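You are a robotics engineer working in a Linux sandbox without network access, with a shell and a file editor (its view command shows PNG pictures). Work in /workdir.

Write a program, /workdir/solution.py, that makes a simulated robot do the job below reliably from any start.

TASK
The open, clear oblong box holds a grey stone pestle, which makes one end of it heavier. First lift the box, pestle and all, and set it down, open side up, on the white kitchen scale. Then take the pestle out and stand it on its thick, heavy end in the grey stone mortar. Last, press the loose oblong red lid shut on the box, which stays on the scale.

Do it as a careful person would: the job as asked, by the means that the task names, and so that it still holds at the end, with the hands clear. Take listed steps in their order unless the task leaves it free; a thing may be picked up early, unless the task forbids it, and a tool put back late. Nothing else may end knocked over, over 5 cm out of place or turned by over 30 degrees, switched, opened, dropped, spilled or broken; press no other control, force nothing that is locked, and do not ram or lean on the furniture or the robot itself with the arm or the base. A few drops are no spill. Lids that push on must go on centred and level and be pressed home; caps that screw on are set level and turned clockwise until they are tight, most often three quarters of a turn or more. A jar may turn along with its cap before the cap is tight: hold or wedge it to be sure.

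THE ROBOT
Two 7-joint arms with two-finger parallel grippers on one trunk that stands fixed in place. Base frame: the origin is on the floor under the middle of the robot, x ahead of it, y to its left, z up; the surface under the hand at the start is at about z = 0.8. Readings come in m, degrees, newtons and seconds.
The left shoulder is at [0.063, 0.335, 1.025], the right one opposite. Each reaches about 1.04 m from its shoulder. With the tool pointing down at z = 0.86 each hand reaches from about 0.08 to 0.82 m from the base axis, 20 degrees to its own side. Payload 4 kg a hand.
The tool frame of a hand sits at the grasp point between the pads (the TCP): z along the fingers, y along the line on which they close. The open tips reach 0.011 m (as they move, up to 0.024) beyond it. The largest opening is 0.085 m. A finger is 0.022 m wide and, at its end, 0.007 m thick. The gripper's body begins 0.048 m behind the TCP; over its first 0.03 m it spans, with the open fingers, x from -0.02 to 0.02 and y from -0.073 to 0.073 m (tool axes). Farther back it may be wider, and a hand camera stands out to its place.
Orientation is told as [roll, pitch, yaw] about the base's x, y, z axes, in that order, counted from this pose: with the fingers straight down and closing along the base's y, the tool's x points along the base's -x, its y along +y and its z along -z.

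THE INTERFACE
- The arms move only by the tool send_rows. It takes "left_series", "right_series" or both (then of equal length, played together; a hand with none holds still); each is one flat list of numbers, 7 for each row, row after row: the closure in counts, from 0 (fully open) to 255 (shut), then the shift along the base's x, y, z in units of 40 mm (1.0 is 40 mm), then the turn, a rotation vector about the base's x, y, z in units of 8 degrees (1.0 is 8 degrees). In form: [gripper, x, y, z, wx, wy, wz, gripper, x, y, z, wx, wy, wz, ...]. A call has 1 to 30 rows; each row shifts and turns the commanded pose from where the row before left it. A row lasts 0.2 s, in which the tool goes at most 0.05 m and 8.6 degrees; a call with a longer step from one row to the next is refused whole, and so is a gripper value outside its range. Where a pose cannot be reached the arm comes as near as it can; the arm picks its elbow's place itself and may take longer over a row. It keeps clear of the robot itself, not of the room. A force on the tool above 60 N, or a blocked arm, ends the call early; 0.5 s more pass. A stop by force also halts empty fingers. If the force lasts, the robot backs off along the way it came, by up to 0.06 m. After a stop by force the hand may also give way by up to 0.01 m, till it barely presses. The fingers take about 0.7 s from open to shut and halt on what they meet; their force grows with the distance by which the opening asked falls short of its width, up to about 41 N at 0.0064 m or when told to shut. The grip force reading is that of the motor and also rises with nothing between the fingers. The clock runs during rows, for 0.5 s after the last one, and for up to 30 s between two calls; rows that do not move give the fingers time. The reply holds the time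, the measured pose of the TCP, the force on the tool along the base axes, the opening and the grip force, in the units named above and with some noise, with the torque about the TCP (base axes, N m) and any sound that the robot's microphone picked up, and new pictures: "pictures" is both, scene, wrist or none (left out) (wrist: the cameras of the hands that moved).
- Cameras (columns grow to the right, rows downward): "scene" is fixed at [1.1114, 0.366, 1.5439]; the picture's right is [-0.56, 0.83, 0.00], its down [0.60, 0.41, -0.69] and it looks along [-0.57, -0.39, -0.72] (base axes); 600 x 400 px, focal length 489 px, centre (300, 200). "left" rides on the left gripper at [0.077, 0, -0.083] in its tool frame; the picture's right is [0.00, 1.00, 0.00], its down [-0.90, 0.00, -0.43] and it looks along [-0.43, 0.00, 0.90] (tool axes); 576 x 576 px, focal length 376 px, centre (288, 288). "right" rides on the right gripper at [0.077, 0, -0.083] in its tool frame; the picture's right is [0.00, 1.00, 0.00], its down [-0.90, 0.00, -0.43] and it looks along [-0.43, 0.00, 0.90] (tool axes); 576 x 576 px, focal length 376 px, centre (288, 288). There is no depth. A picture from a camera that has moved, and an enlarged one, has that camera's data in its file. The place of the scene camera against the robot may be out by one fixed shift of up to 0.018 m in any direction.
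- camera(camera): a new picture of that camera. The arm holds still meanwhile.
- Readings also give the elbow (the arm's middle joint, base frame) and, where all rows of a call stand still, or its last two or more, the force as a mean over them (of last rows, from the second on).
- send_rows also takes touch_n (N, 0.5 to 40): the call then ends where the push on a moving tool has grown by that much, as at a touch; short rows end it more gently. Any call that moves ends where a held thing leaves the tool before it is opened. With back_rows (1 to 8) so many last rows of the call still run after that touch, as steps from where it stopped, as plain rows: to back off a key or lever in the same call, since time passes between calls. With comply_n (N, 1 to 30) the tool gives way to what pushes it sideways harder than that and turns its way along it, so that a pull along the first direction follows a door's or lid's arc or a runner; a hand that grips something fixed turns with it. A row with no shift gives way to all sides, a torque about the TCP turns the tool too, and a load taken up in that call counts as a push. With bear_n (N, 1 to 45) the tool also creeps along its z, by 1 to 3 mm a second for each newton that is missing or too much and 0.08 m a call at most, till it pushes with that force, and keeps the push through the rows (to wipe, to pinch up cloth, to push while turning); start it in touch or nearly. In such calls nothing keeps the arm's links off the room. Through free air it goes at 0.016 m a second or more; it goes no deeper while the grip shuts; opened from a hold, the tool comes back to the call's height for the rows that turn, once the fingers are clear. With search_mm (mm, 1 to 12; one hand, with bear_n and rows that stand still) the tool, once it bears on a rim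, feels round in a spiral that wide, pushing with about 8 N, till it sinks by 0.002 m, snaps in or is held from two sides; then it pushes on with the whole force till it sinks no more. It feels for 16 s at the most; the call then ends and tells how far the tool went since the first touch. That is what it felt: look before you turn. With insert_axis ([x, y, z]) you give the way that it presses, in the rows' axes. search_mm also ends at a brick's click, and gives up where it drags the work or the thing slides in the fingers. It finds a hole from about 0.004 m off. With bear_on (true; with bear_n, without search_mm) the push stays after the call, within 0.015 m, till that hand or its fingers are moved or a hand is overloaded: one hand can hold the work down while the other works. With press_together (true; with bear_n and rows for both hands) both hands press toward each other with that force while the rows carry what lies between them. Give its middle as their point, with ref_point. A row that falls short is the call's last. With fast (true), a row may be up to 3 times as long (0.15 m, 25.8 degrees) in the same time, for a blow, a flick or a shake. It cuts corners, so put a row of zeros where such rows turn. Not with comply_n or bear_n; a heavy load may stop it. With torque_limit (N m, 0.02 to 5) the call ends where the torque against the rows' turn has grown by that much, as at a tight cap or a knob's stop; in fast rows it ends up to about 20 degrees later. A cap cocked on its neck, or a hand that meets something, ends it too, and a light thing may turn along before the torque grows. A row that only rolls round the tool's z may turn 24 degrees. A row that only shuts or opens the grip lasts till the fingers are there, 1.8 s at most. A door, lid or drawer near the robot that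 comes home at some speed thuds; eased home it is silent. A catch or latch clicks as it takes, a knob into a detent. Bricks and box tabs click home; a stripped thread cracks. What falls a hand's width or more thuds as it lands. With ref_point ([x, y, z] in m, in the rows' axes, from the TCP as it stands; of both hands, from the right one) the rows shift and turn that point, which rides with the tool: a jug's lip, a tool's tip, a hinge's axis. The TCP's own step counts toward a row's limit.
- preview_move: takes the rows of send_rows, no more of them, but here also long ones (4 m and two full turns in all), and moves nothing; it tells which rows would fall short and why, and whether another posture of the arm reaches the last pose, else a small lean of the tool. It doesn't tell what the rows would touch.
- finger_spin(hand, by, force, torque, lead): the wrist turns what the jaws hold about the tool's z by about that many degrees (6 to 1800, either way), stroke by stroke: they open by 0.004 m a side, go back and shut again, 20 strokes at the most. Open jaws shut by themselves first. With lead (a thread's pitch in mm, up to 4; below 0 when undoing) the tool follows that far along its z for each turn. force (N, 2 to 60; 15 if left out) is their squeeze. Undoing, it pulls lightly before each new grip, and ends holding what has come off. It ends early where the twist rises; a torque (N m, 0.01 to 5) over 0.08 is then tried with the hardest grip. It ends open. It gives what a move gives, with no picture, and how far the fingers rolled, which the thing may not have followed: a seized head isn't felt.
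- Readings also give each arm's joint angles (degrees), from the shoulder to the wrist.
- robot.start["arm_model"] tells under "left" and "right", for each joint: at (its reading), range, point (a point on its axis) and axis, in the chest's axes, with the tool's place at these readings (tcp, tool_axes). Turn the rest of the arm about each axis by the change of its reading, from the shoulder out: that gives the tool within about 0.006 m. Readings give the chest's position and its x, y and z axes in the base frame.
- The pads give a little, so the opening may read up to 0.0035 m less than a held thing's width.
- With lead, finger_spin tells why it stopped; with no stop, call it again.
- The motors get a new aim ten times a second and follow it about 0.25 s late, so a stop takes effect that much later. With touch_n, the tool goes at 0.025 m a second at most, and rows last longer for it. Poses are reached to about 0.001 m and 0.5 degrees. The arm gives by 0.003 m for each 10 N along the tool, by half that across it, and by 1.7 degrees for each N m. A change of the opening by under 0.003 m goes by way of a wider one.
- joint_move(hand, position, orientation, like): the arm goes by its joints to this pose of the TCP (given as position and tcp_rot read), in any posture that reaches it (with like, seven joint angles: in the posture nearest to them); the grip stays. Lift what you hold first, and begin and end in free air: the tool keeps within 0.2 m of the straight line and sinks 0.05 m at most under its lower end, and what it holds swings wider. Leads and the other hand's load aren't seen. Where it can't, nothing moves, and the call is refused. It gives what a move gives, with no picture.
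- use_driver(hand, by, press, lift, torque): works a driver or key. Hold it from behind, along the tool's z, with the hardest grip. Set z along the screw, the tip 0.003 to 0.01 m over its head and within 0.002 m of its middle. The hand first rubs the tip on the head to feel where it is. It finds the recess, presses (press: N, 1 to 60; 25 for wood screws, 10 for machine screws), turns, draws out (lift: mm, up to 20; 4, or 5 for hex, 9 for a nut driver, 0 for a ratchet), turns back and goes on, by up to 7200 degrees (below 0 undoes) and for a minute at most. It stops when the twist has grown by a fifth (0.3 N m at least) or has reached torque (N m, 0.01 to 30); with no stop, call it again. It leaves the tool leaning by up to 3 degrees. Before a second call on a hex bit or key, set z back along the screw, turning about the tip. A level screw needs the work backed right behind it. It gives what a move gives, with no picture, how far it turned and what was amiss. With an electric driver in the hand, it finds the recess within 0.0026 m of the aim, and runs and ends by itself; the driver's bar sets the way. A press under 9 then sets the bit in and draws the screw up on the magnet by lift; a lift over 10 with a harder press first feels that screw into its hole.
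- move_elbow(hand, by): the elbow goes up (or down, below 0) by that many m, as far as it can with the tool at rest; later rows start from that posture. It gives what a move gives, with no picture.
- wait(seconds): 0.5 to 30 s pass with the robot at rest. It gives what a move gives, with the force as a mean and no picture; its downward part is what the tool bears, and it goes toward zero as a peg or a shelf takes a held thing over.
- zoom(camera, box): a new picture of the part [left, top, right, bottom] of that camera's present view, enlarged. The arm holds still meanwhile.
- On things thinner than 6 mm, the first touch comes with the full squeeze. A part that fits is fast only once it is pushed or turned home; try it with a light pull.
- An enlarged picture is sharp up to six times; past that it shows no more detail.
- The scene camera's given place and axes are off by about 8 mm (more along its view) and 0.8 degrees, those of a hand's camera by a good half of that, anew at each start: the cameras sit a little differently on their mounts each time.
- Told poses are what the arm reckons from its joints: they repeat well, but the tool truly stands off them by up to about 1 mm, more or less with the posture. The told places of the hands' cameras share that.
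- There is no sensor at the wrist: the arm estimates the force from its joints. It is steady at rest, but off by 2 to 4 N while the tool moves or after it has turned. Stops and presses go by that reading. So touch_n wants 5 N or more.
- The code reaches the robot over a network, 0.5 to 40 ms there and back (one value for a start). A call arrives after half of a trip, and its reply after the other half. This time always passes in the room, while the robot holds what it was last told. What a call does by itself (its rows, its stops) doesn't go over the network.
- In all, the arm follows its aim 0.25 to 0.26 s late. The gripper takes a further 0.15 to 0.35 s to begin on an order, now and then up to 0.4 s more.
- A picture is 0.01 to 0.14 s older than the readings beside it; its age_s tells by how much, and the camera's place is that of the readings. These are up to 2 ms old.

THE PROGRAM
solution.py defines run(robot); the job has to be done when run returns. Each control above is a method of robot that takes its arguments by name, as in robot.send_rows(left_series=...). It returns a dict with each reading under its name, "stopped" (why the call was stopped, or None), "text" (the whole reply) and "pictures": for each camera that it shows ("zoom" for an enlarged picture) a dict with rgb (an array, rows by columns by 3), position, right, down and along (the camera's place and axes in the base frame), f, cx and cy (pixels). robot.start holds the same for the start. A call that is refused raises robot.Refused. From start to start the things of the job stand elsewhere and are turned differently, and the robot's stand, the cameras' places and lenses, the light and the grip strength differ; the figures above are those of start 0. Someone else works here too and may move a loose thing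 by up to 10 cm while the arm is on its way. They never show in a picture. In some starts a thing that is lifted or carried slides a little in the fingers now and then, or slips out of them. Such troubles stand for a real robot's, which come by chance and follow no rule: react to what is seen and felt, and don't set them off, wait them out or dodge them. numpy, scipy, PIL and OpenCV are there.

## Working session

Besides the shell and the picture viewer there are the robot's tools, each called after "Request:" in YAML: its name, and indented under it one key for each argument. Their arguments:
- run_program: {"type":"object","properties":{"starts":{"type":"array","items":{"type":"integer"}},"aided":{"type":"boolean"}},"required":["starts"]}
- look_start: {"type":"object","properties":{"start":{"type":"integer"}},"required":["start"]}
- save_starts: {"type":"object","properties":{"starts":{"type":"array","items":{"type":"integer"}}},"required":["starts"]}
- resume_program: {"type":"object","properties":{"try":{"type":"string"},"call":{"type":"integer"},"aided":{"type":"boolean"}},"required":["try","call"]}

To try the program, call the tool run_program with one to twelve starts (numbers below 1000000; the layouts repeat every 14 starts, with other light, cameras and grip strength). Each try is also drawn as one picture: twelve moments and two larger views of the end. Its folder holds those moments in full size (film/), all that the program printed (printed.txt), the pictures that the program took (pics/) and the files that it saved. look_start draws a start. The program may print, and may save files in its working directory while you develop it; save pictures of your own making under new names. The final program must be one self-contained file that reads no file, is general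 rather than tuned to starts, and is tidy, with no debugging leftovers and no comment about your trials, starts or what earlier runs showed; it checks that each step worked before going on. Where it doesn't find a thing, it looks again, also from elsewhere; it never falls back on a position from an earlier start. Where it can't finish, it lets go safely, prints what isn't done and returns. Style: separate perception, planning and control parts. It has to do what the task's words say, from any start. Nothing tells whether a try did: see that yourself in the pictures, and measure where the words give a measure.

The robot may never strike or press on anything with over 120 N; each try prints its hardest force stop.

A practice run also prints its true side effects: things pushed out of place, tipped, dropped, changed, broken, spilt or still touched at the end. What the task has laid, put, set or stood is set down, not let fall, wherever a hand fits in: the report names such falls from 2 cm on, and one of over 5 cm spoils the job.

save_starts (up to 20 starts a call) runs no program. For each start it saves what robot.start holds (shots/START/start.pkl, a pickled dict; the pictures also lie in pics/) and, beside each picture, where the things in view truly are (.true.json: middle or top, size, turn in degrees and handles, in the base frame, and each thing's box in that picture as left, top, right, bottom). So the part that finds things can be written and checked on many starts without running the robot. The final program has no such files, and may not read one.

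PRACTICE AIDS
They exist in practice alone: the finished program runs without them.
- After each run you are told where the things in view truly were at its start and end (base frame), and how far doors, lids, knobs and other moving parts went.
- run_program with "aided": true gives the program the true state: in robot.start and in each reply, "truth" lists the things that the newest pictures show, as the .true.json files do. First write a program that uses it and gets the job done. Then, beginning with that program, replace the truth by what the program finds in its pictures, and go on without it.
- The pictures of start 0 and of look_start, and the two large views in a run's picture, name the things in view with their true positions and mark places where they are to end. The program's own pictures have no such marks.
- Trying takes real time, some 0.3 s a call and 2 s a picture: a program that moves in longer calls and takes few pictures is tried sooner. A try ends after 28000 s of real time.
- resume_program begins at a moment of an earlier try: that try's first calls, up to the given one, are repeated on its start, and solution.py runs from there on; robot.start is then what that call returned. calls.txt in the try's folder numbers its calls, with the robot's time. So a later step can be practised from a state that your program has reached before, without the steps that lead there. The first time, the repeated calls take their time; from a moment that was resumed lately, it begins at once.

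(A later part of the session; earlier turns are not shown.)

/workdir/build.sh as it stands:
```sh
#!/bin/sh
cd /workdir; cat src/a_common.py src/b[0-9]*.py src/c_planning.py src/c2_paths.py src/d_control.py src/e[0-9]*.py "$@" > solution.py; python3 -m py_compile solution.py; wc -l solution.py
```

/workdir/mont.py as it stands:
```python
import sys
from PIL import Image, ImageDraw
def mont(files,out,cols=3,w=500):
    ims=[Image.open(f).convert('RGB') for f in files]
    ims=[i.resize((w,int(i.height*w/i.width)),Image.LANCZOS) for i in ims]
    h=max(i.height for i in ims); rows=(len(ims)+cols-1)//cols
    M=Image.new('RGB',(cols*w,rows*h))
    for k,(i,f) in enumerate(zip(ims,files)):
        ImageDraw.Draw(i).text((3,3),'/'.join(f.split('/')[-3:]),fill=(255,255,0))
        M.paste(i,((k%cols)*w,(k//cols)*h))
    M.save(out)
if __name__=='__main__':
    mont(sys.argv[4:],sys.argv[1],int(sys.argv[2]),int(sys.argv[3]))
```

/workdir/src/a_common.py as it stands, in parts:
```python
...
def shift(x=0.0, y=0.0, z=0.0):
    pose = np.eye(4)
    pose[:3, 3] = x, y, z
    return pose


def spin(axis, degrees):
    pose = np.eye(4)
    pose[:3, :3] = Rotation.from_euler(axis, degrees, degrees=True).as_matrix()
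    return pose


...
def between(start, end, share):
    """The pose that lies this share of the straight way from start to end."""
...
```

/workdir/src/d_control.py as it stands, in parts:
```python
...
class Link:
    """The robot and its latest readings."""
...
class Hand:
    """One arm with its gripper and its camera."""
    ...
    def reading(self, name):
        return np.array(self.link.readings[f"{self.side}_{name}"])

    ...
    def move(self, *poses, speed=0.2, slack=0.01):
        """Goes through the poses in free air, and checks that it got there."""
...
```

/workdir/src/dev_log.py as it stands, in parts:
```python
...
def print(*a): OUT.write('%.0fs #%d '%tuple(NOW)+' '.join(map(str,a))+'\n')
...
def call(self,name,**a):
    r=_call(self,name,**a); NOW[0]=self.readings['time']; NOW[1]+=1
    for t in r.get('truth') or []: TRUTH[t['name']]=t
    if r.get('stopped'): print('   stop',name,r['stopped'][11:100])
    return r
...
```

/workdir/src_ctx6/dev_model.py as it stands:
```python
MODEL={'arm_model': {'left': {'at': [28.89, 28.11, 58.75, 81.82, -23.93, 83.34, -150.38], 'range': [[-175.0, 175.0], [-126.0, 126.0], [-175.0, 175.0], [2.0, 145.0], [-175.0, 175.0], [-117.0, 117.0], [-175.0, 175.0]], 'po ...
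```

Request:
run_program:
  starts: [341,342,343,344,345,346,347]

```text
start 341: the program ran to its end; ended at 465 s after 291 calls; force stops 0; side effects: none; picture: runs/076_start341/film.png
truly, at the start (base frame, m): food box middle [0.647, 0.225, 0.83], turned -139.0 degrees; kitchen scale pan top [0.522, 0.016, 0.818], turned -135.0 degrees; pestle middle [0.646, 0.224, 0.843], turned -130.0 degrees; mortar top [0.906, 0.042, 0.824], turned 125.0 degrees; tongs middle [0.347, -0.114, 0.815], turned -43.0 degrees; soup spoon middle [0.534, -0.194, 0.809], turned -131.0 degrees; kitchen scale tare button middle [0.409, 0.05, 0.819], slid to -0.0 (shut 0.0, open 0.002); kitchen scale middle [0.509, 0.028, 0.809], turned -135.0 degrees; bean tub lid middle [0.711, -0.166, 0.897], turned -135.0 degrees; bean tub middle [0.711, -0.166, 0.85], turned -135.0 degrees; steel mixing bowl middle [0.622, -0.339, 0.845], turned -135.0 degrees
truly, at the end (base frame, m): food box middle [0.505, 0.006, 0.848], turned -42.0 degrees; pestle middle [0.897, 0.037, 0.899], turned 63.0 degrees; mortar top [0.906, 0.042, 0.824], turned 125.0 degrees; mortar middle [0.906, 0.042, 0.845], turned 125.0 degrees; bean tub lid middle [0.711, -0.166, 0.897], turned -135.0 degrees; lid middle [0.505, 0.006, 0.877], turned 138.0 degrees; bean tub middle [0.711, -0.166, 0.85], turned -135.0 degrees; kitchen scale middle [0.509, 0.028, 0.809], turned -135.0 degrees; glass paste bowl middle [0.888, 0.293, 0.832], turned -135.0 degrees; starch tub lid middle [0.827, -0.261, 0.897], turned -135.0 degrees; bean paste lump middle [0.92, 0.276, 0.812]; bean paste lump middle [0.907, 0.311, 0.811]; starch tub middle [0.827, -0.261, 0.85], turned -135.0 degrees; leaf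 shred middle [0.73, 0.381, 0.801]; leaf shred middle [0.724, 0.39, 0.801]; soup spoon middle [0.534, -0.194, 0.809], turned -131.0 degrees
truly, parts that move: kitchen scale tare button slides from 0 (shut) to 2 (open) mm: -0 at the start, -0 to -0 on the way, -0 at the end
pestle_into_mortar: the right hand was stopped in row 7 (right hand): the held thing left the tool; the commanded pose is now the measured one
pestle_into_mortar: the pestle is not firmly in the fingers (opening 0.0000 m)
shut_box: the left hand was stopped in row 8 (left hand): the held thing left the tool; the commanded pose is now the measured one
shut_box: the left hand was stopped in row 8 (left hand): the held thing left the tool; the commanded pose is now the measured one
The job is done.

start 342: the program ran to its end; ended at 315 s after 197 calls; force stops 0; side effects: none; picture: runs/076_start342/film.png
truly, at the start (base frame, m): food box middle [0.682, 0.19, 0.83], turned -139.0 degrees; kitchen scale pan top [0.557, -0.02, 0.818], turned -135.0 degrees; pestle middle [0.682, 0.188, 0.843], turned -130.0 degrees; soup spoon middle [0.569, -0.23, 0.809], turned -131.0 degrees; tongs middle [0.382, -0.149, 0.815], turned -43.0 degrees; bean tub lid middle [0.746, -0.202, 0.897], turned -135.0 degrees; kitchen scale middle [0.544, -0.007, 0.809], turned -135.0 degrees; kitchen scale tare button middle [0.445, 0.015, 0.819], slid to -0.0 (shut 0.0, open 0.002); bean tub middle [0.746, -0.202, 0.85], turned -135.0 degrees; steel mixing bowl middle [0.658, -0.375, 0.845], turned -135.0 degrees; starch tub lid middle [0.863, -0.297, 0.897], turned -135.0 degrees; lid middle [0.792, 0.057, 0.818], turned -135.0 degrees; starch tub middle [0.863, -0.297, 0.85], turned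 -135.0 degrees; mortar middle [0.912, -0.14, 0.845], turned 31.0 degrees
truly, at the end (base frame, m): food box middle [0.561, -0.024, 0.848], turned 105.0 degrees; pestle middle [0.905, -0.137, 0.899], turned -37.0 degrees; bean tub lid middle [0.746, -0.202, 0.897], turned -135.0 degrees; bean tub middle [0.746, -0.202, 0.85], turned -135.0 degrees; mortar middle [0.912, -0.14, 0.845], turned 31.0 degrees; starch tub lid middle [0.863, -0.297, 0.897], turned -135.0 degrees; lid middle [0.561, -0.024, 0.877], turned -75.0 degrees; starch tub middle [0.863, -0.297, 0.85], turned -135.0 degrees; kitchen scale middle [0.545, -0.007, 0.809], turned -135.0 degrees; steel mixing bowl middle [0.658, -0.375, 0.845], turned -135.0 degrees; soup spoon middle [0.569, -0.23, 0.809], turned -131.0 degrees; kitchen scale tare button middle [0.445, 0.015, 0.819], slid to -0.0 (shut 0.0, open 0.002); glass paste bowl middle [0.923, 0.257, 0.832], turned -135.0 degrees
truly, parts that move: kitchen scale tare button slides from 0 (shut) to 2 (open) mm: -0 at the start, -0 to -0 on the way, -0 at the end
The job is done.

start 343: the program ran to its end; ended at 328 s after 200 calls; force stops 0; side effects: none; picture: runs/076_start343/film.png
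truly, at the start (base frame, m): food box middle [0.717, 0.225, 0.83], turned -139.0 degrees; kitchen scale pan top [0.593, 0.016, 0.818], turned -135.0 degrees; pestle middle [0.717, 0.224, 0.843], turned -130.0 degrees; mortar top [0.977, 0.023, 0.824], turned 165.0 degrees; tongs middle [0.417, -0.114, 0.815], turned -43.0 degrees; kitchen scale tare button middle [0.48, 0.05, 0.819], slid to -0.0 (shut 0.0, open 0.002); soup spoon middle [0.605, -0.194, 0.809], turned -131.0 degrees; kitchen scale middle [0.58, 0.028, 0.809], turned -135.0 degrees; bean tub lid middle [0.781, -0.166, 0.897], turned -135.0 degrees; steel mixing bowl middle [0.693, -0.339, 0.845], turned -135.0 degrees; bean tub middle [0.781, -0.166, 0.85], turned -135.0 degrees
truly, at the end (base frame, m): food box middle [0.598, 0.007, 0.848], turned -104.0 degrees; pestle middle [0.968, 0.026, 0.899], turned -23.0 degrees; mortar top [0.977, 0.023, 0.824], turned 165.0 degrees; mortar middle [0.977, 0.023, 0.845], turned 165.0 degrees; lid middle [0.598, 0.007, 0.877], turned -104.0 degrees; bean tub lid middle [0.781, -0.166, 0.897], turned -135.0 degrees; glass paste bowl middle [0.959, 0.292, 0.832], turned -135.0 degrees; bean tub middle [0.781, -0.166, 0.85], turned -135.0 degrees; bean paste lump middle [0.991, 0.275, 0.812]; kitchen scale middle [0.58, 0.028, 0.809], turned -135.0 degrees; starch tub lid middle [0.898, -0.262, 0.897], turned -135.0 degrees; starch tub middle [0.898, -0.262, 0.85], turned -135.0 degrees; kitchen scale tare button middle [0.48, 0.05, 0.819], slid to -0.0 (shut 0.0, open 0.002)
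truly, parts that move: kitchen scale tare button slides from 0 (shut) to 2 (open) mm: -0 at the start, -0 to -0 on the way, -0 at the end
shut_box: the left hand was stopped in row 6 (left hand): the held thing left the tool; the commanded pose is now the measured one
The job is done.

start 344: the program ran to its end; ended at 697 s after 394 calls; force stops 0; side effects: food box tipped; scale was pushed out of place; picture: runs/076_start344/film.png
truly, at the start (base frame, m): food box middle [0.682, 0.261, 0.83], turned -139.0 degrees; kitchen scale pan top [0.557, 0.051, 0.818], turned -135.0 degrees; pestle middle [0.682, 0.259, 0.843], turned -130.0 degrees; mortar top [0.993, -0.138, 0.824], turned 175.0 degrees; tongs middle [0.382, -0.078, 0.815], turned -43.0 degrees; soup spoon middle [0.569, -0.159, 0.809], turned -131.0 degrees; kitchen scale tare button middle [0.445, 0.086, 0.819], slid to -0.0 (shut 0.0, open 0.002); kitchen scale middle [0.544, 0.064, 0.809], turned -135.0 degrees; bean tub lid middle [0.746, -0.131, 0.897], turned -135.0 degrees; steel mixing bowl middle [0.658, -0.304, 0.845], turned -135.0 degrees; bean tub middle [0.746, -0.131, 0.85], turned -135.0 degrees; leaf shred middle [0.759, 0.425, 0.801]; leaf shred middle [0.765, 0.416, 0.801]
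truly, at the end (base frame, m): food box middle [0.623, 0.037, 0.841], turned 75.0 degrees; kitchen scale pan top [0.467, 0.039, 0.818], turned -177.0 degrees; pestle middle [0.584, 0.054, 0.819], turned 107.0 degrees; mortar top [0.993, -0.138, 0.824], turned 175.0 degrees; lid middle [0.792, 0.127, 0.818], turned -135.0 degrees; bean tub lid middle [0.746, -0.131, 0.897], turned -135.0 degrees; bean tub middle [0.746, -0.131, 0.85], turned -135.0 degrees
truly, parts that move: kitchen scale tare button slides from 0 (shut) to 2 (open) mm: -0 at the start, -0 to -0 on the way, -0 at the end
box_onto_scale: the box does not show clearly
box_onto_scale: the box does not show clearly
box_onto_scale: the box does not show clearly
box_onto_scale: the box does not show clearly
box_onto_scale: the box does not show clearly
box_onto_scale: the box does not show clearly
Not done: setting the box on the scale; standing the pestle in the mortar; pressing the lid shut on the box; seeing that the pestle still stands

start 345: the program ran to its end; ended at 305 s after 187 calls; force stops 0; side effects: none; picture: runs/076_start345/film.png
truly, at the start (base frame, m): food box middle [0.682, 0.19, 0.83], turned -139.0 degrees; kitchen scale pan top [0.557, -0.02, 0.818], turned -135.0 degrees; pestle middle [0.682, 0.188, 0.843], turned -130.0 degrees; mortar top [0.915, -0.048, 0.824], turned -45.0 degrees; tongs middle [0.382, -0.149, 0.815], turned -43.0 degrees; kitchen scale tare button middle [0.445, 0.015, 0.819], slid to -0.0 (shut 0.0, open 0.002); soup spoon middle [0.569, -0.23, 0.809], turned -131.0 degrees; kitchen scale middle [0.544, -0.007, 0.809], turned -135.0 degrees; bean tub lid middle [0.746, -0.201, 0.897], turned -135.0 degrees; leaf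 shred middle [0.759, 0.354, 0.801]; leaf shred middle [0.765, 0.345, 0.801]; bean tub middle [0.746, -0.201, 0.85], turned -135.0 degrees; steel mixing bowl middle [0.658, -0.375, 0.845], turned -135.0 degrees
truly, at the end (base frame, m): food box middle [0.561, -0.021, 0.848], turned 106.0 degrees; pestle middle [0.906, -0.044, 0.899], turned -27.0 degrees; mortar top [0.915, -0.048, 0.824], turned -45.0 degrees; bean tub lid middle [0.746, -0.201, 0.897], turned -135.0 degrees; bean tub middle [0.746, -0.201, 0.85], turned -135.0 degrees; lid middle [0.561, -0.021, 0.877], turned -74.0 degrees; mortar middle [0.915, -0.048, 0.845], turned -45.0 degrees; starch tub lid middle [0.863, -0.297, 0.897], turned -135.0 degrees; kitchen scale middle [0.545, -0.007, 0.809], turned -135.0 degrees; starch tub middle [0.863, -0.297, 0.85], turned -135.0 degrees; soup spoon middle [0.569, -0.23, 0.809], turned -131.0 degrees; steel mixing bowl middle [0.658, -0.375, 0.845], turned -135.0 degrees; kitchen scale tare button middle [0.445, 0.015, 0.819], slid to -0.0 (shut 0.0, open 0.002); glass paste bowl middle [0.923, 0.257, 0.832], turned -135.0 degrees; tongs middle [0.382, -0.149, 0.815], turned -43.0 degrees
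truly, parts that move: kitchen scale tare button slides from 0 (shut) to 2 (open) mm: -0 at the start, -0 to -0 on the way, -0 at the end
The job is done.

start 346: the program ran to its end; ended at 427 s after 252 calls; force stops 0; side effects: none; picture: runs/076_start346/film.png
truly, at the start (base frame, m): food box middle [0.647, 0.225, 0.83], turned -139.0 degrees; kitchen scale pan top [0.522, 0.016, 0.818], turned -135.0 degrees; pestle middle [0.646, 0.224, 0.843], turned -130.0 degrees; mortar top [0.928, -0.119, 0.824], turned 24.0 degrees; tongs middle [0.347, -0.114, 0.815], turned -43.0 degrees; kitchen scale middle [0.509, 0.028, 0.809], turned -135.0 degrees; kitchen scale tare button middle [0.409, 0.05, 0.819], slid to -0.0 (shut 0.0, open 0.002); soup spoon middle [0.534, -0.194, 0.809], turned -131.0 degrees; bean tub lid middle [0.711, -0.166, 0.897], turned -135.0 degrees; bean tub middle [0.711, -0.166, 0.85], turned -135.0 degrees; steel mixing bowl middle [0.622, -0.339, 0.845], turned -135.0 degrees; leaf shred middle [0.724, 0.389, 0.801]; leaf shred middle [0.73, 0.381, 0.801]; lid middle [0.757, 0.092, 0.818], turned -135.0 degrees; starch tub lid middle [0.827, -0.262, 0.897], turned -135.0 degrees
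truly, at the end (base frame, m): food box middle [0.523, 0.012, 0.848], turned -44.0 degrees; pestle middle [0.912, -0.109, 0.899], turned -32.0 degrees; mortar top [0.928, -0.119, 0.824], turned 24.0 degrees; bean tub lid middle [0.711, -0.166, 0.897], turned -135.0 degrees; bean tub middle [0.711, -0.166, 0.85], turned -135.0 degrees; mortar middle [0.928, -0.119, 0.845], turned 24.0 degrees; starch tub lid middle [0.827, -0.262, 0.897], turned -135.0 degrees; starch tub middle [0.827, -0.262, 0.85], turned -135.0 degrees; lid middle [0.523, 0.012, 0.877], turned 137.0 degrees; kitchen scale middle [0.509, 0.028, 0.809], turned -135.0 degrees; steel mixing bowl middle [0.622, -0.339, 0.845], turned -135.0 degrees; soup spoon middle [0.534, -0.194, 0.809], turned -131.0 degrees
truly, parts that move: kitchen scale tare button slides from 0 (shut) to 2 (open) mm: -0 at the start, -0 to -0 on the way, -0 at the end
pestle_into_mortar: the right hand was stopped in row 7 (right hand): the held thing left the tool; the commanded pose is now the measured one
shut_box: the box no longer shows where the lid is to go
The job is done.

start 347: the program ran to its end; ended at 271 s after 174 calls; force stops 0; side effects: none; picture: runs/076_start347/film.png
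truly, at the start (base frame, m): food box middle [0.398, 0.616, 0.83], turned -94.0 degrees; kitchen scale pan top [0.458, 0.38, 0.818], turned -90.0 degrees; pestle middle [0.399, 0.615, 0.843], turned -85.0 degrees; tongs middle [0.426, 0.165, 0.815], turned 2.0 degrees; lid middle [0.57, 0.6, 0.818], turned -90.0 degrees; leaf shred middle [0.347, 0.785, 0.801]; leaf shred middle [0.337, 0.787, 0.801]; glass paste bowl middle [0.521, 0.834, 0.832], turned -90.0 degrees; kitchen scale middle [0.44, 0.38, 0.809], turned -90.0 degrees; bean paste lump middle [0.556, 0.845, 0.812]; bean paste lump middle [0.522, 0.862, 0.811]; kitchen scale tare button middle [0.354, 0.325, 0.819], slid to -0.0 (shut 0.0, open 0.002); soup spoon middle [0.615, 0.24, 0.809], turned -86.0 degrees; bean tub lid middle [0.72, 0.385, 0.897], turned -90.0 degrees; bean tub middle [0.72, 0.385, 0.85], turned -90.0 degrees; mortar middle [0.838, 0.596, 0.845], turned 176.0 degrees
truly, at the end (base frame, m): food box middle [0.464, 0.379, 0.848], turned -89.0 degrees; pestle middle [0.832, 0.591, 0.899], turned 23.0 degrees; mortar top [0.838, 0.596, 0.824], turned 176.0 degrees; bean tub lid middle [0.72, 0.385, 0.897], turned -90.0 degrees; bean tub middle [0.72, 0.385, 0.85], turned -90.0 degrees; mortar middle [0.838, 0.596, 0.845], turned 176.0 degrees; starch tub lid middle [0.87, 0.4, 0.897], turned -90.0 degrees; starch tub middle [0.87, 0.4, 0.85], turned -90.0 degrees; lid middle [0.464, 0.379, 0.877], turned -89.0 degrees; kitchen scale middle [0.44, 0.38, 0.809], turned -90.0 degrees; steel mixing bowl middle [0.78, 0.2, 0.845], turned -90.0 degrees; soup spoon middle [0.615, 0.24, 0.809], turned -86.0 degrees; glass paste bowl middle [0.521, 0.834, 0.832], turned -90.0 degrees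; bean paste lump middle [0.522, 0.862, 0.811]
truly, parts that move: kitchen scale tare button slides from 0 (shut) to 2 (open) mm: -0 at the start, -0 to -0 on the way, -0 at the end
The job is done.
```

```bash
cd /workdir; sed -n 55,95p runs/076_start344/calls.txt | tr '\n' ';'; ls runs/076_start344/pics | grep png | tr '\n' ' '
```

```text
55 83.0 s camera;56 84.0 s send_rows;57 85.0 s wait;58 85.0 s camera;59 92.0 s joint_move;60 97.6 s joint_move;61 103.2 s joint_move;62 103.9 s send_rows;63 104.7 s send_rows;64 105.7 s wait;65 105.7 s camera;66 107.8 s send_rows;67 108.8 s wait;68 108.8 s camera;69 110.7 s send_rows;70 111.7 s wait;71 111.7 s camera;72 114.2 s send_rows;73 115.2 s wait;74 115.2 s camera;75 120.7 s joint_move;76 121.7 s wait;77 121.7 s camera;78 123.9 s send_rows;79 125.4 s send_rows;80 128.7 s send_rows;81 130.0 s send_rows;82 131.3 s send_rows;83 132.3 s wait;84 132.4 s camera;85 137.2 s send_rows;86 138.8 s send_rows;87 139.9 s send_rows;88 142.4 s send_rows;89 145.9 s joint_move;90 147.4 s send_rows;91 148.4 s wait;92 148.4 s camera;93 149.3 s send_rows;94 150.3 s wait;95 150.3 s camera;000_left.png 000_right.png 000_scene.png 001_scene.png 008_right.png 012_right.png 015_right.png 019_right.png 023_right.png 026_right.png 030_right.png 033_right.png 037_right.png 040_right.png 044_right.png 047_right.png 051_right.png 054_right.png 058_right.png 061_right.png 065_right.png 068_right.png 078_left.png 082_left.png 085_left.png 089_left.png 093_left.png 101_left.png 111_left.png 114_left.png 118_left.png 121_left.png 125_left.png 128_left.png 132_left.png 135_left.png 139_left.png 142_left.png 147_left.png 150_left.png 154_left.png 157_left.png 160_left.png 164_left.png 167_left.png 170_left.png 174_left.png 177_left.png 180_left.png 184_left.png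 187_left.png 190_left.png 194_left.png 197_left.png 200_left.png 203_left.png 208_left.png 211_left.png 215_left.png 218_left.png 221_left.png 224_left.png 228_left.png 231_left.png 234_left.png 237_left.png 241_left.png 244_left.png 247_left.png 250_left.png 254_left.png 257_left.png 260_left.png 263_left.png 268_left.png 271_left.png 274_left.png 277_left.png 281_left.png 284_left.png 287_left.png 290_left.png 294_left.png 297_left.png 300_left.png 303_left.png 306_left.png 310_left.png 313_left.png 316_left.png 319_left.png 323_left.png 327_left.png 330_left.png 333_left.png 336_left.png 340_left.png 343_left.png 346_left.png 349_left.png 352_left.png 355_left.png 359_left.png 362_left.png 365_left.png 368_left.png 371_left.png 374_left.png 378_left.png 381_left.png 384_left.png 387_left.png 390_left.png 393_left.png 397_left.png 400_left.png 403_left.png 406_left.png 409_left.png 412_left.png 416_left.png 419_left.png 422_left.png 425_left.png 429_left.png 432_left.png 436_left.png 439_left.png 
```

View /workdir/runs/076_start344/film.png

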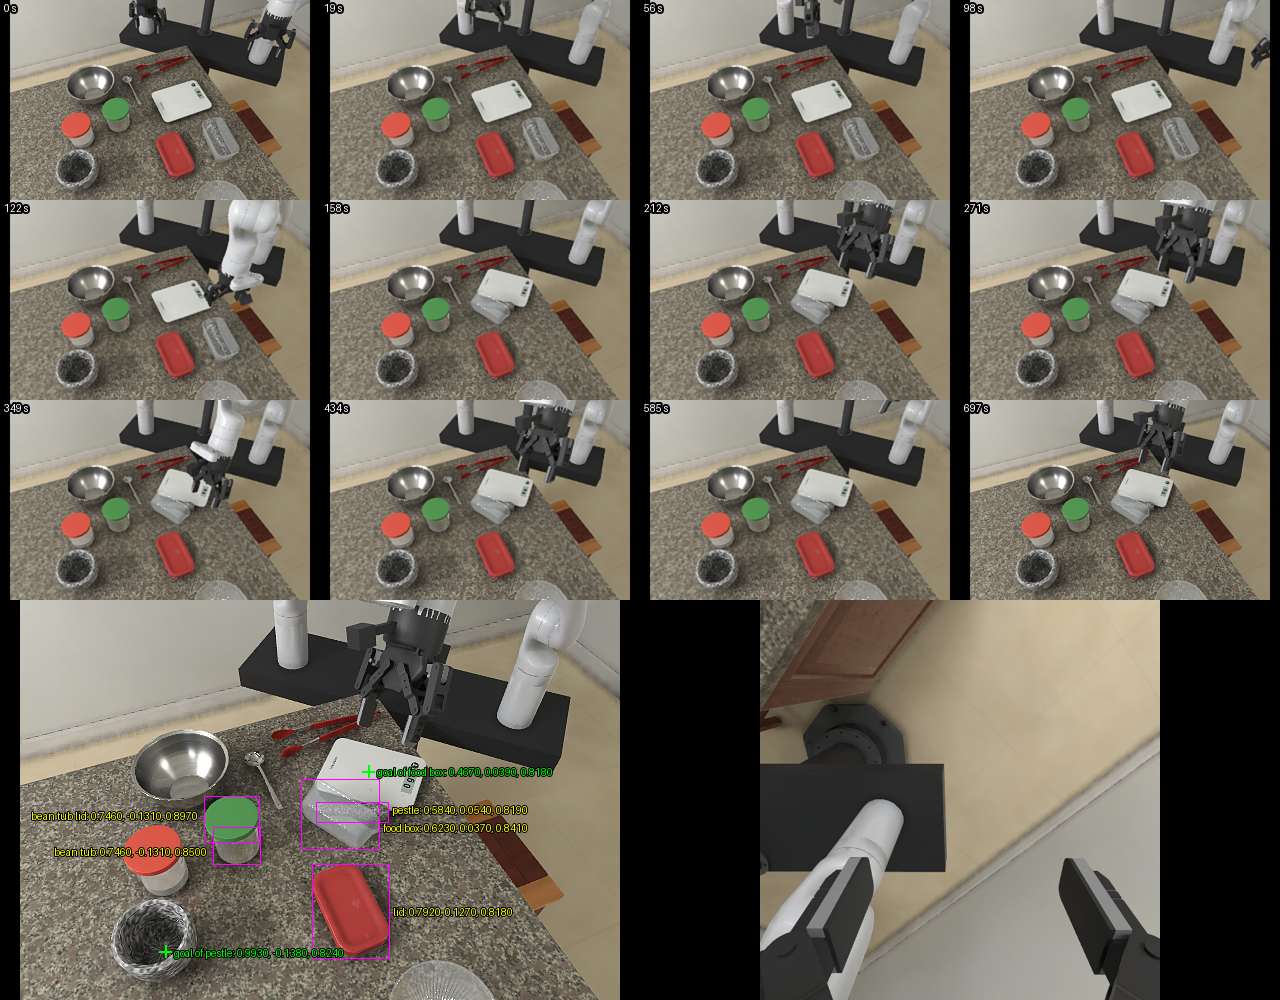

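```bash
cd /workdir; python3 mont.py tmp/m.png 2 576 runs/076_start344/pics/093_left.png runs/076_start344/pics/101_left.png; cat > src/dev_t.py <<'EOF'


def run(robot):
    np.set_printoptions(linewidth=200, precision=4, suppress=True)
    robot.start.update(MODEL)
    link = Link(robot); hand = Hand(link, "left")
    r = link.call("camera", camera="left")
    t = {t["name"]: t for t in r.get("truth") or []}
    print(hand.pose, "w", hand.width, hand.reading("grip_force"), "F", hand.reading("wrist_force"), hand.reading("moment"), [(n, t[n]["centre"], t[n]["yaw"], t[n].get("tilt")) for n in ("food box", "pestle") if n in t])
    link.call("zoom", camera="scene", box=[270, 140, 510, 340])
EOF
./build.sh src/dev_model.py src/dev_t.py
```

```text
1695 solution.py
```

View /workdir/tmp/m.png

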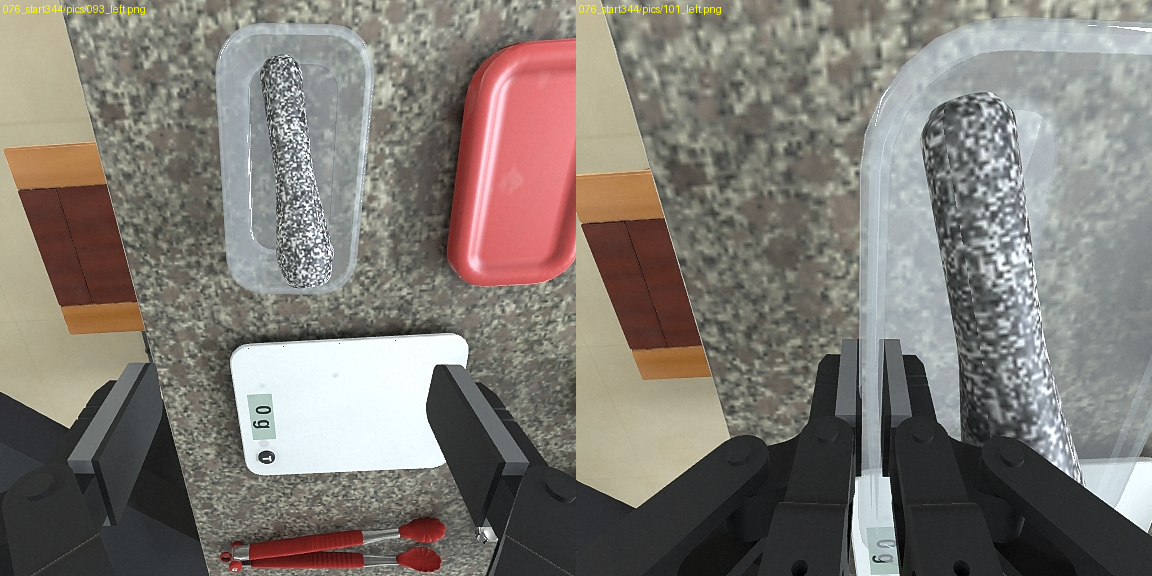

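Request:
resume_program:
  try: "076_start344"
  call: 84
  aided: true

```text
start 344: the program ran to its end; ended at 132 s after 2 calls; force stops 0; side effects: food box is still touched; picture: runs/077_start344/film.png
truly, at the start (base frame, m): food box middle [0.682, 0.261, 0.83], turned -139.0 degrees; kitchen scale pan top [0.557, 0.051, 0.818], turned -135.0 degrees; pestle middle [0.682, 0.259, 0.843], turned -130.0 degrees; mortar top [0.993, -0.138, 0.824], turned 175.0 degrees; tongs middle [0.382, -0.078, 0.815], turned -43.0 degrees; soup spoon middle [0.569, -0.159, 0.809], turned -131.0 degrees; kitchen scale tare button middle [0.445, 0.086, 0.819], slid to -0.0 (shut 0.0, open 0.002); kitchen scale middle [0.544, 0.064, 0.809], turned -135.0 degrees; bean tub lid middle [0.746, -0.131, 0.897], turned -135.0 degrees; steel mixing bowl middle [0.658, -0.304, 0.845], turned -135.0 degrees; bean tub middle [0.746, -0.131, 0.85], turned -135.0 degrees; leaf shred middle [0.759, 0.425, 0.801]; leaf shred middle [0.765, 0.416, 0.801]
truly, at the end (base frame, m): food box middle [0.68, 0.263, 0.882], turned -139.0 degrees; kitchen scale pan top [0.557, 0.051, 0.818], turned -135.0 degrees; pestle middle [0.681, 0.26, 0.894], turned -128.0 degrees; mortar top [0.993, -0.138, 0.824], turned 175.0 degrees; leaf shred middle [0.765, 0.416, 0.801]; leaf shred middle [0.759, 0.425, 0.801]; lid middle [0.792, 0.127, 0.818], turned -135.0 degrees; kitchen scale middle [0.544, 0.064, 0.809], turned -135.0 degrees; glass paste bowl middle [0.923, 0.328, 0.832], turned -135.0 degrees; kitchen scale tare button middle [0.445, 0.086, 0.819], slid to -0.0 (shut 0.0, open 0.002); bean tub lid middle [0.746, -0.131, 0.897], turned -135.0 degrees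; bean tub middle [0.746, -0.131, 0.85], turned -135.0 degrees
truly, parts that move: kitchen scale tare button slides from 0 (shut) to 2 (open) mm: -0 at the start, -0 to -0 on the way, -0 at the end; top island drawer unit drawer slides from 0 (shut) to 475 (open) mm: 0 at the start, 0 to 0 on the way, 0 at the end; second island drawer unit drawer slides from 0 (shut) to 475 (open) mm: 0 at the start, 0 to 0 on the way, 0 at the end
[[ 0.7581  0.6521 -0.0034  0.6454]
 [ 0.6521 -0.7581  0.004   0.2839]
 [-0.     -0.0052 -1.      0.909 ]
 [ 0.      0.      0.      1.    ]] w 0.0069 42.4 F [ 0.1 -2.4 -5.6] [ 0.51  0.24 -0.06] [('food box', [0.68, 0.263, 0.882], -139.0, 7), ('pestle', [0.681, 0.26, 0.894], -128.0, 20)]
```

```bash
cd /workdir; sed -i 's/^    r = link.call("camera", camera="left")/    print(robot.start.get("text", "")[:700])\n    r = link.call("camera", camera="left")/' src/dev_t.py; ./build.sh src/dev_model.py src/dev_t.py
```

```text
1696 solution.py
```

Request:
resume_program:
  try: "076_start344"
  call: 85
  aided: true

```text
start 344: the program ran to its end; ended at 137 s after 2 calls; force stops 0; side effects: food box tipped; food box is still touched; picture: runs/078_start344/film.png
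truly, at the start (base frame, m): food box middle [0.682, 0.261, 0.83], turned -139.0 degrees; kitchen scale pan top [0.557, 0.051, 0.818], turned -135.0 degrees; pestle middle [0.682, 0.259, 0.843], turned -130.0 degrees; mortar top [0.993, -0.138, 0.824], turned 175.0 degrees; tongs middle [0.382, -0.078, 0.815], turned -43.0 degrees; soup spoon middle [0.569, -0.159, 0.809], turned -131.0 degrees; kitchen scale tare button middle [0.445, 0.086, 0.819], slid to -0.0 (shut 0.0, open 0.002); kitchen scale middle [0.544, 0.064, 0.809], turned -135.0 degrees; bean tub lid middle [0.746, -0.131, 0.897], turned -135.0 degrees; steel mixing bowl middle [0.658, -0.304, 0.845], turned -135.0 degrees; bean tub middle [0.746, -0.131, 0.85], turned -135.0 degrees; leaf shred middle [0.759, 0.425, 0.801]; leaf shred middle [0.765, 0.416, 0.801]
truly, at the end (base frame, m): food box middle [0.618, 0.032, 0.859], turned 76.0 degrees; kitchen scale pan top [0.556, 0.051, 0.818], turned -135.0 degrees; pestle middle [0.576, 0.036, 0.837], turned 125.0 degrees; mortar top [0.993, -0.138, 0.824], turned 175.0 degrees; kitchen scale middle [0.544, 0.063, 0.809], turned -135.0 degrees; kitchen scale tare button middle [0.444, 0.086, 0.819], slid to -0.0 (shut 0.0, open 0.002); lid middle [0.792, 0.127, 0.818], turned -135.0 degrees; bean tub lid middle [0.746, -0.131, 0.897], turned -135.0 degrees; bean tub middle [0.746, -0.131, 0.85], turned -135.0 degrees; soup spoon middle [0.569, -0.159, 0.809], turned -131.0 degrees; tongs middle [0.382, -0.078, 0.815], turned -43.0 degrees; steel mixing bowl middle [0.658, -0.304, 0.845], turned -135.0 degrees; starch tub lid middle [0.863, -0.226, 0.897], turned -135.0 degrees; starch tub middle [0.863, -0.226, 0.85], turned -135.0 degrees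; leaf shred middle [0.765, 0.416, 0.801]; leaf shred middle [0.759, 0.425, 0.801]
truly, parts that move: kitchen scale tare button slides from 0 (shut) to 2 (open) mm: -0 at the start, -0 to -0 on the way, -0 at the end
time: 137.2
left_position: [0.602, 0.0527, 0.9258]
left_tcp_rot: [-0.9, 0.2, 75.7]
left_wrist_force: [1.9, 7.8, 21.1]
left_moment: [-0.38, 0.17, -0.18]
left_grip_width: 0.0069
left_grip_force: 42.4
left_joint angles: [19.4, 47.1, -17.4, 59.1, 13.2, 74.7, 69.6]
left_elbow: [0.3522, 0.2339, 1.3118]
right_position: [0.2596, -0.5049, 1.1545]
right_tcp_rot: [0.0, 0.0, 180.0]
right_wrist_force: [2.1, -3.7, -1.9]
right_moment: [0.46, 0.79, 0.02]
right_grip_width: 0.0851
right_grip_force: 0.0
right_joint angles: [-16.0, -7.7, 21.2, 93.3, 2.8, 93.9, 37.3]
right_elbow: [0.0059, -0.321, 1.4419]
left joints allow a turn about the tool's z of: [120.0, -280.0]
chest position: [-0.0004, 0.0001, 1.0247]
che
[[-0.247  -0.9689  0.0144  0.602 ]
 [-0.969   0.2469 -0.0073  0.0527]
 [ 0.0035 -0.0157 -0.9999  0.9258]
 [ 0.      0.      0.      1.    ]] w 0.0069 42.4 F [ 1.9  7.8 21.1] [-0.38  0.17 -0.18] [('food box', [0.618, 0.032, 0.859], 76.0, 81), ('pestle', [0.576, 0.036, 0.837], 125.0, 144)]
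```

```bash
cd /workdir; python3 mont.py tmp/m.png 2 600 runs/078*/pics/*.png
```

```text
(no output)
```

View /workdir/tmp/m.png

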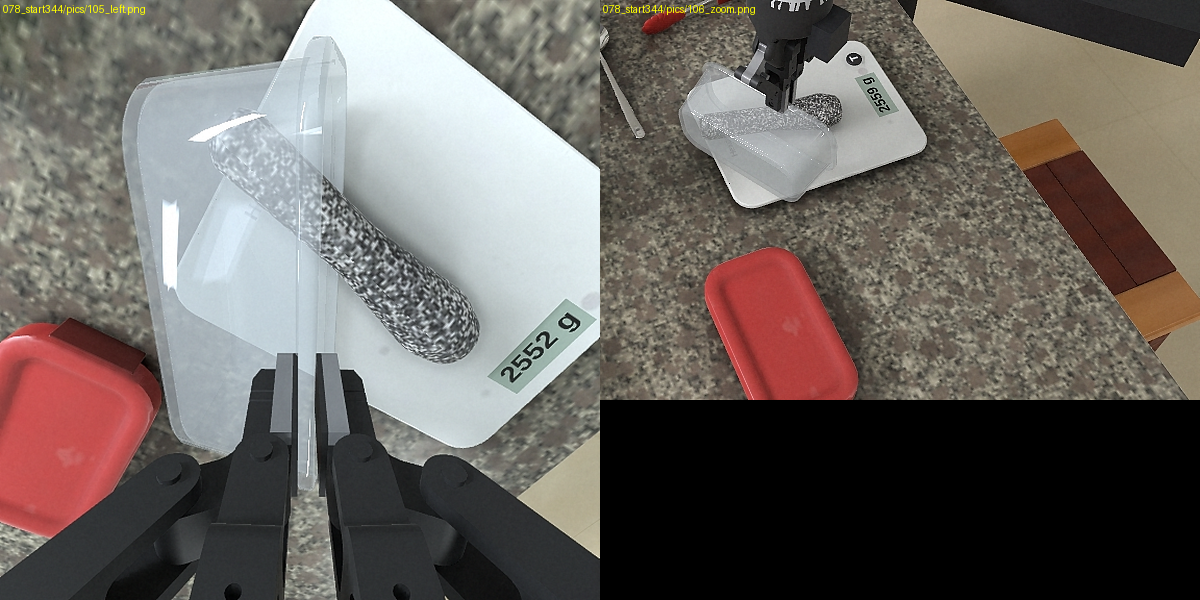

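```bash
cd /workdir; cat > src/dev_t.py <<'EOF'


def run(robot):
    np.set_printoptions(linewidth=200, precision=4, suppress=True)
    robot.start.update(MODEL)
    link = Link(robot); hand = Hand(link, "left"); hand.closure = 255
    def show(tag):
        w, F, M = hand.width, hand.reading("wrist_force"), hand.reading("moment")
        r = link.call("camera", camera="left")
        t = {t["name"]: t for t in r.get("truth") or []}
        print(tag, "t", link.readings["time"], "w", w, hand.width, "F", F, M, [(t[n]["centre"], t[n]["yaw"], t[n].get("tilt")) for n in ("food box", "kitchen scale") if n in t])
    show("start")
    start = hand.aimed
    goal = shift(0.557 - 0.682, 0.051 - 0.261) @ start
    for k in range(1, 8):
        try:
            hand.move(between(start, goal, k / 7), speed=0.15)
        except Trouble as t:
            print(t)
        show(k)
    c = shift(0.557, 0.051)
    for k in range(1, 4):
        try:
            hand.move(c @ spin("z", -145 * k / 3) @ np.linalg.inv(c) @ goal, speed=0.15)
        except Trouble as t:
            print(t)
        show("turn")
EOF
./build.sh src/dev_model.py src/dev_t.py
```

```text
1712 solution.py
```

Request:
resume_program:
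  try: "076_start344"
  call: 84
  aided: true

```text
start 344: the program ran to its end; ended at 145 s after 21 calls; force stops 0; side effects: food box tipped; scale was pushed out of place; food box is still touched; picture: runs/079_start344/film.png
truly, at the start (base frame, m): food box middle [0.682, 0.261, 0.83], turned -139.0 degrees; kitchen scale pan top [0.557, 0.051, 0.818], turned -135.0 degrees; pestle middle [0.682, 0.259, 0.843], turned -130.0 degrees; mortar top [0.993, -0.138, 0.824], turned 175.0 degrees; tongs middle [0.382, -0.078, 0.815], turned -43.0 degrees; soup spoon middle [0.569, -0.159, 0.809], turned -131.0 degrees; kitchen scale tare button middle [0.445, 0.086, 0.819], slid to -0.0 (shut 0.0, open 0.002); kitchen scale middle [0.544, 0.064, 0.809], turned -135.0 degrees; bean tub lid middle [0.746, -0.131, 0.897], turned -135.0 degrees; steel mixing bowl middle [0.658, -0.304, 0.845], turned -135.0 degrees; bean tub middle [0.746, -0.131, 0.85], turned -135.0 degrees; leaf shred middle [0.759, 0.425, 0.801]; leaf shred middle [0.765, 0.416, 0.801]
truly, at the end (base frame, m): food box middle [0.585, 0.032, 0.847], turned 77.0 degrees; kitchen scale pan top [0.485, -0.079, 0.818], turned -127.0 degrees; pestle middle [0.576, 0.035, 0.856], turned 96.0 degrees; mortar top [0.993, -0.138, 0.824], turned 175.0 degrees; kitchen scale middle [0.471, -0.068, 0.809], turned -127.0 degrees; lid middle [0.792, 0.127, 0.818], turned -135.0 degrees; bean tub lid middle [0.746, -0.131, 0.897], turned -135.0 degrees; bean tub middle [0.746, -0.131, 0.85], turned -135.0 degrees; soup spoon middle [0.571, -0.161, 0.809], turned -131.0 degrees; tongs middle [0.362, -0.105, 0.815], turned -43.0 degrees; steel mixing bowl middle [0.658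, -0.304, 0.845], turned -135.0 degrees; starch tub lid middle [0.863, -0.226, 0.897], turned -135.0 degrees; starch tub middle [0.863, -0.226, 0.85], turned -135.0 degrees; leaf shred middle [0.765, 0.416, 0.801]; leaf shred middle [0.759, 0.425, 0.801]; glass paste bowl middle [0.923, 0.328, 0.832], turned -135.0 degrees
truly, parts that move: kitchen scale tare button slides from 0 (shut) to 2 (open) mm: -0 at the start, -0 to -0 on the way, -0 at the end
start t 132.4 w 0.0069 0.0069 F [ 0.1 -2.4 -5.6] [ 0.51  0.24 -0.06] [([0.68, 0.263, 0.882], -139.0, 7), ([0.544, 0.064, 0.809], -135.0, 0)]
1 t 133.3 w 0.0069 0.0069 F [-0.2  1.3 -4.9] [-0.01  0.02  0.04] [([0.662, 0.233, 0.883], -139.0, 7), ([0.544, 0.064, 0.809], -135.0, 0)]
2 t 134.2 w 0.0092 0.0092 F [ 1.9  1.5 -0.2] [-0.07  0.25 -0.04] [([0.633, 0.218, 0.845], -139.0, 34), ([0.544, 0.064, 0.809], -135.0, 0)]
3 t 135.2 w 0.0092 0.0092 F [2.5 3.2 0.1] [ 0.18 -0.03 -0.05] [([0.617, 0.191, 0.846], -139.0, 34), ([0.537, 0.053, 0.809], -131.0, 0)]
4 t 136.1 w 0.0092 0.0092 F [1.9 4.5 0.6] [ 0.13 -0.17 -0.02] [([0.599, 0.162, 0.846], -139.0, 34), ([0.525, 0.025, 0.809], -123.0, 0)]
5 t 137.2 w 0.0092 0.0092 F [-0.1  2.5  0.9] [-0.05  0.14 -0.06] [([0.589, 0.141, 0.846], -139.0, 38), ([0.516, 0.007, 0.809], -119.0, 0)]
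6 t 138.1 w 0.0092 0.0092 F [2.2 2.6 0.1] [-0.01  0.18 -0.02] [([0.572, 0.113, 0.847], -139.0, 40), ([0.507, -0.02, 0.809], -113.0, 0)]
7 t 139.0 w 0.0092 0.0092 F [5.8 5.9 1.8] [ 0.44  0.48 -0.12] [([0.555, 0.087, 0.848], -139.0, 41), ([0.495, -0.046, 0.809], -111.0, 0)]
turn t 141.2 w 0.0089 0.0089 F [ 0.4 -1.2 -0.3] [-0.08  0.4  -0.11] [([0.577, 0.075, 0.846], 172.0, 39), ([0.495, -0.046, 0.809], -111.0, 0)]
turn t 143.3 w 0.0092 0.0092 F [ 2.5  4.7 -2.1] [-0.16 -0.29  0.3 ] [([0.595, 0.057, 0.847], 125.0, 42), ([0.494, -0.047, 0.809], -112.0, 0)]
turn t 145.4 w 0.0092 0.0092 F [ 0.1  4.8 -0.1] [-0.04 -0.34 -0.08] [([0.585, 0.032, 0.847], 77.0, 42), ([0.471, -0.068, 0.809], -127.0, 0)]
```

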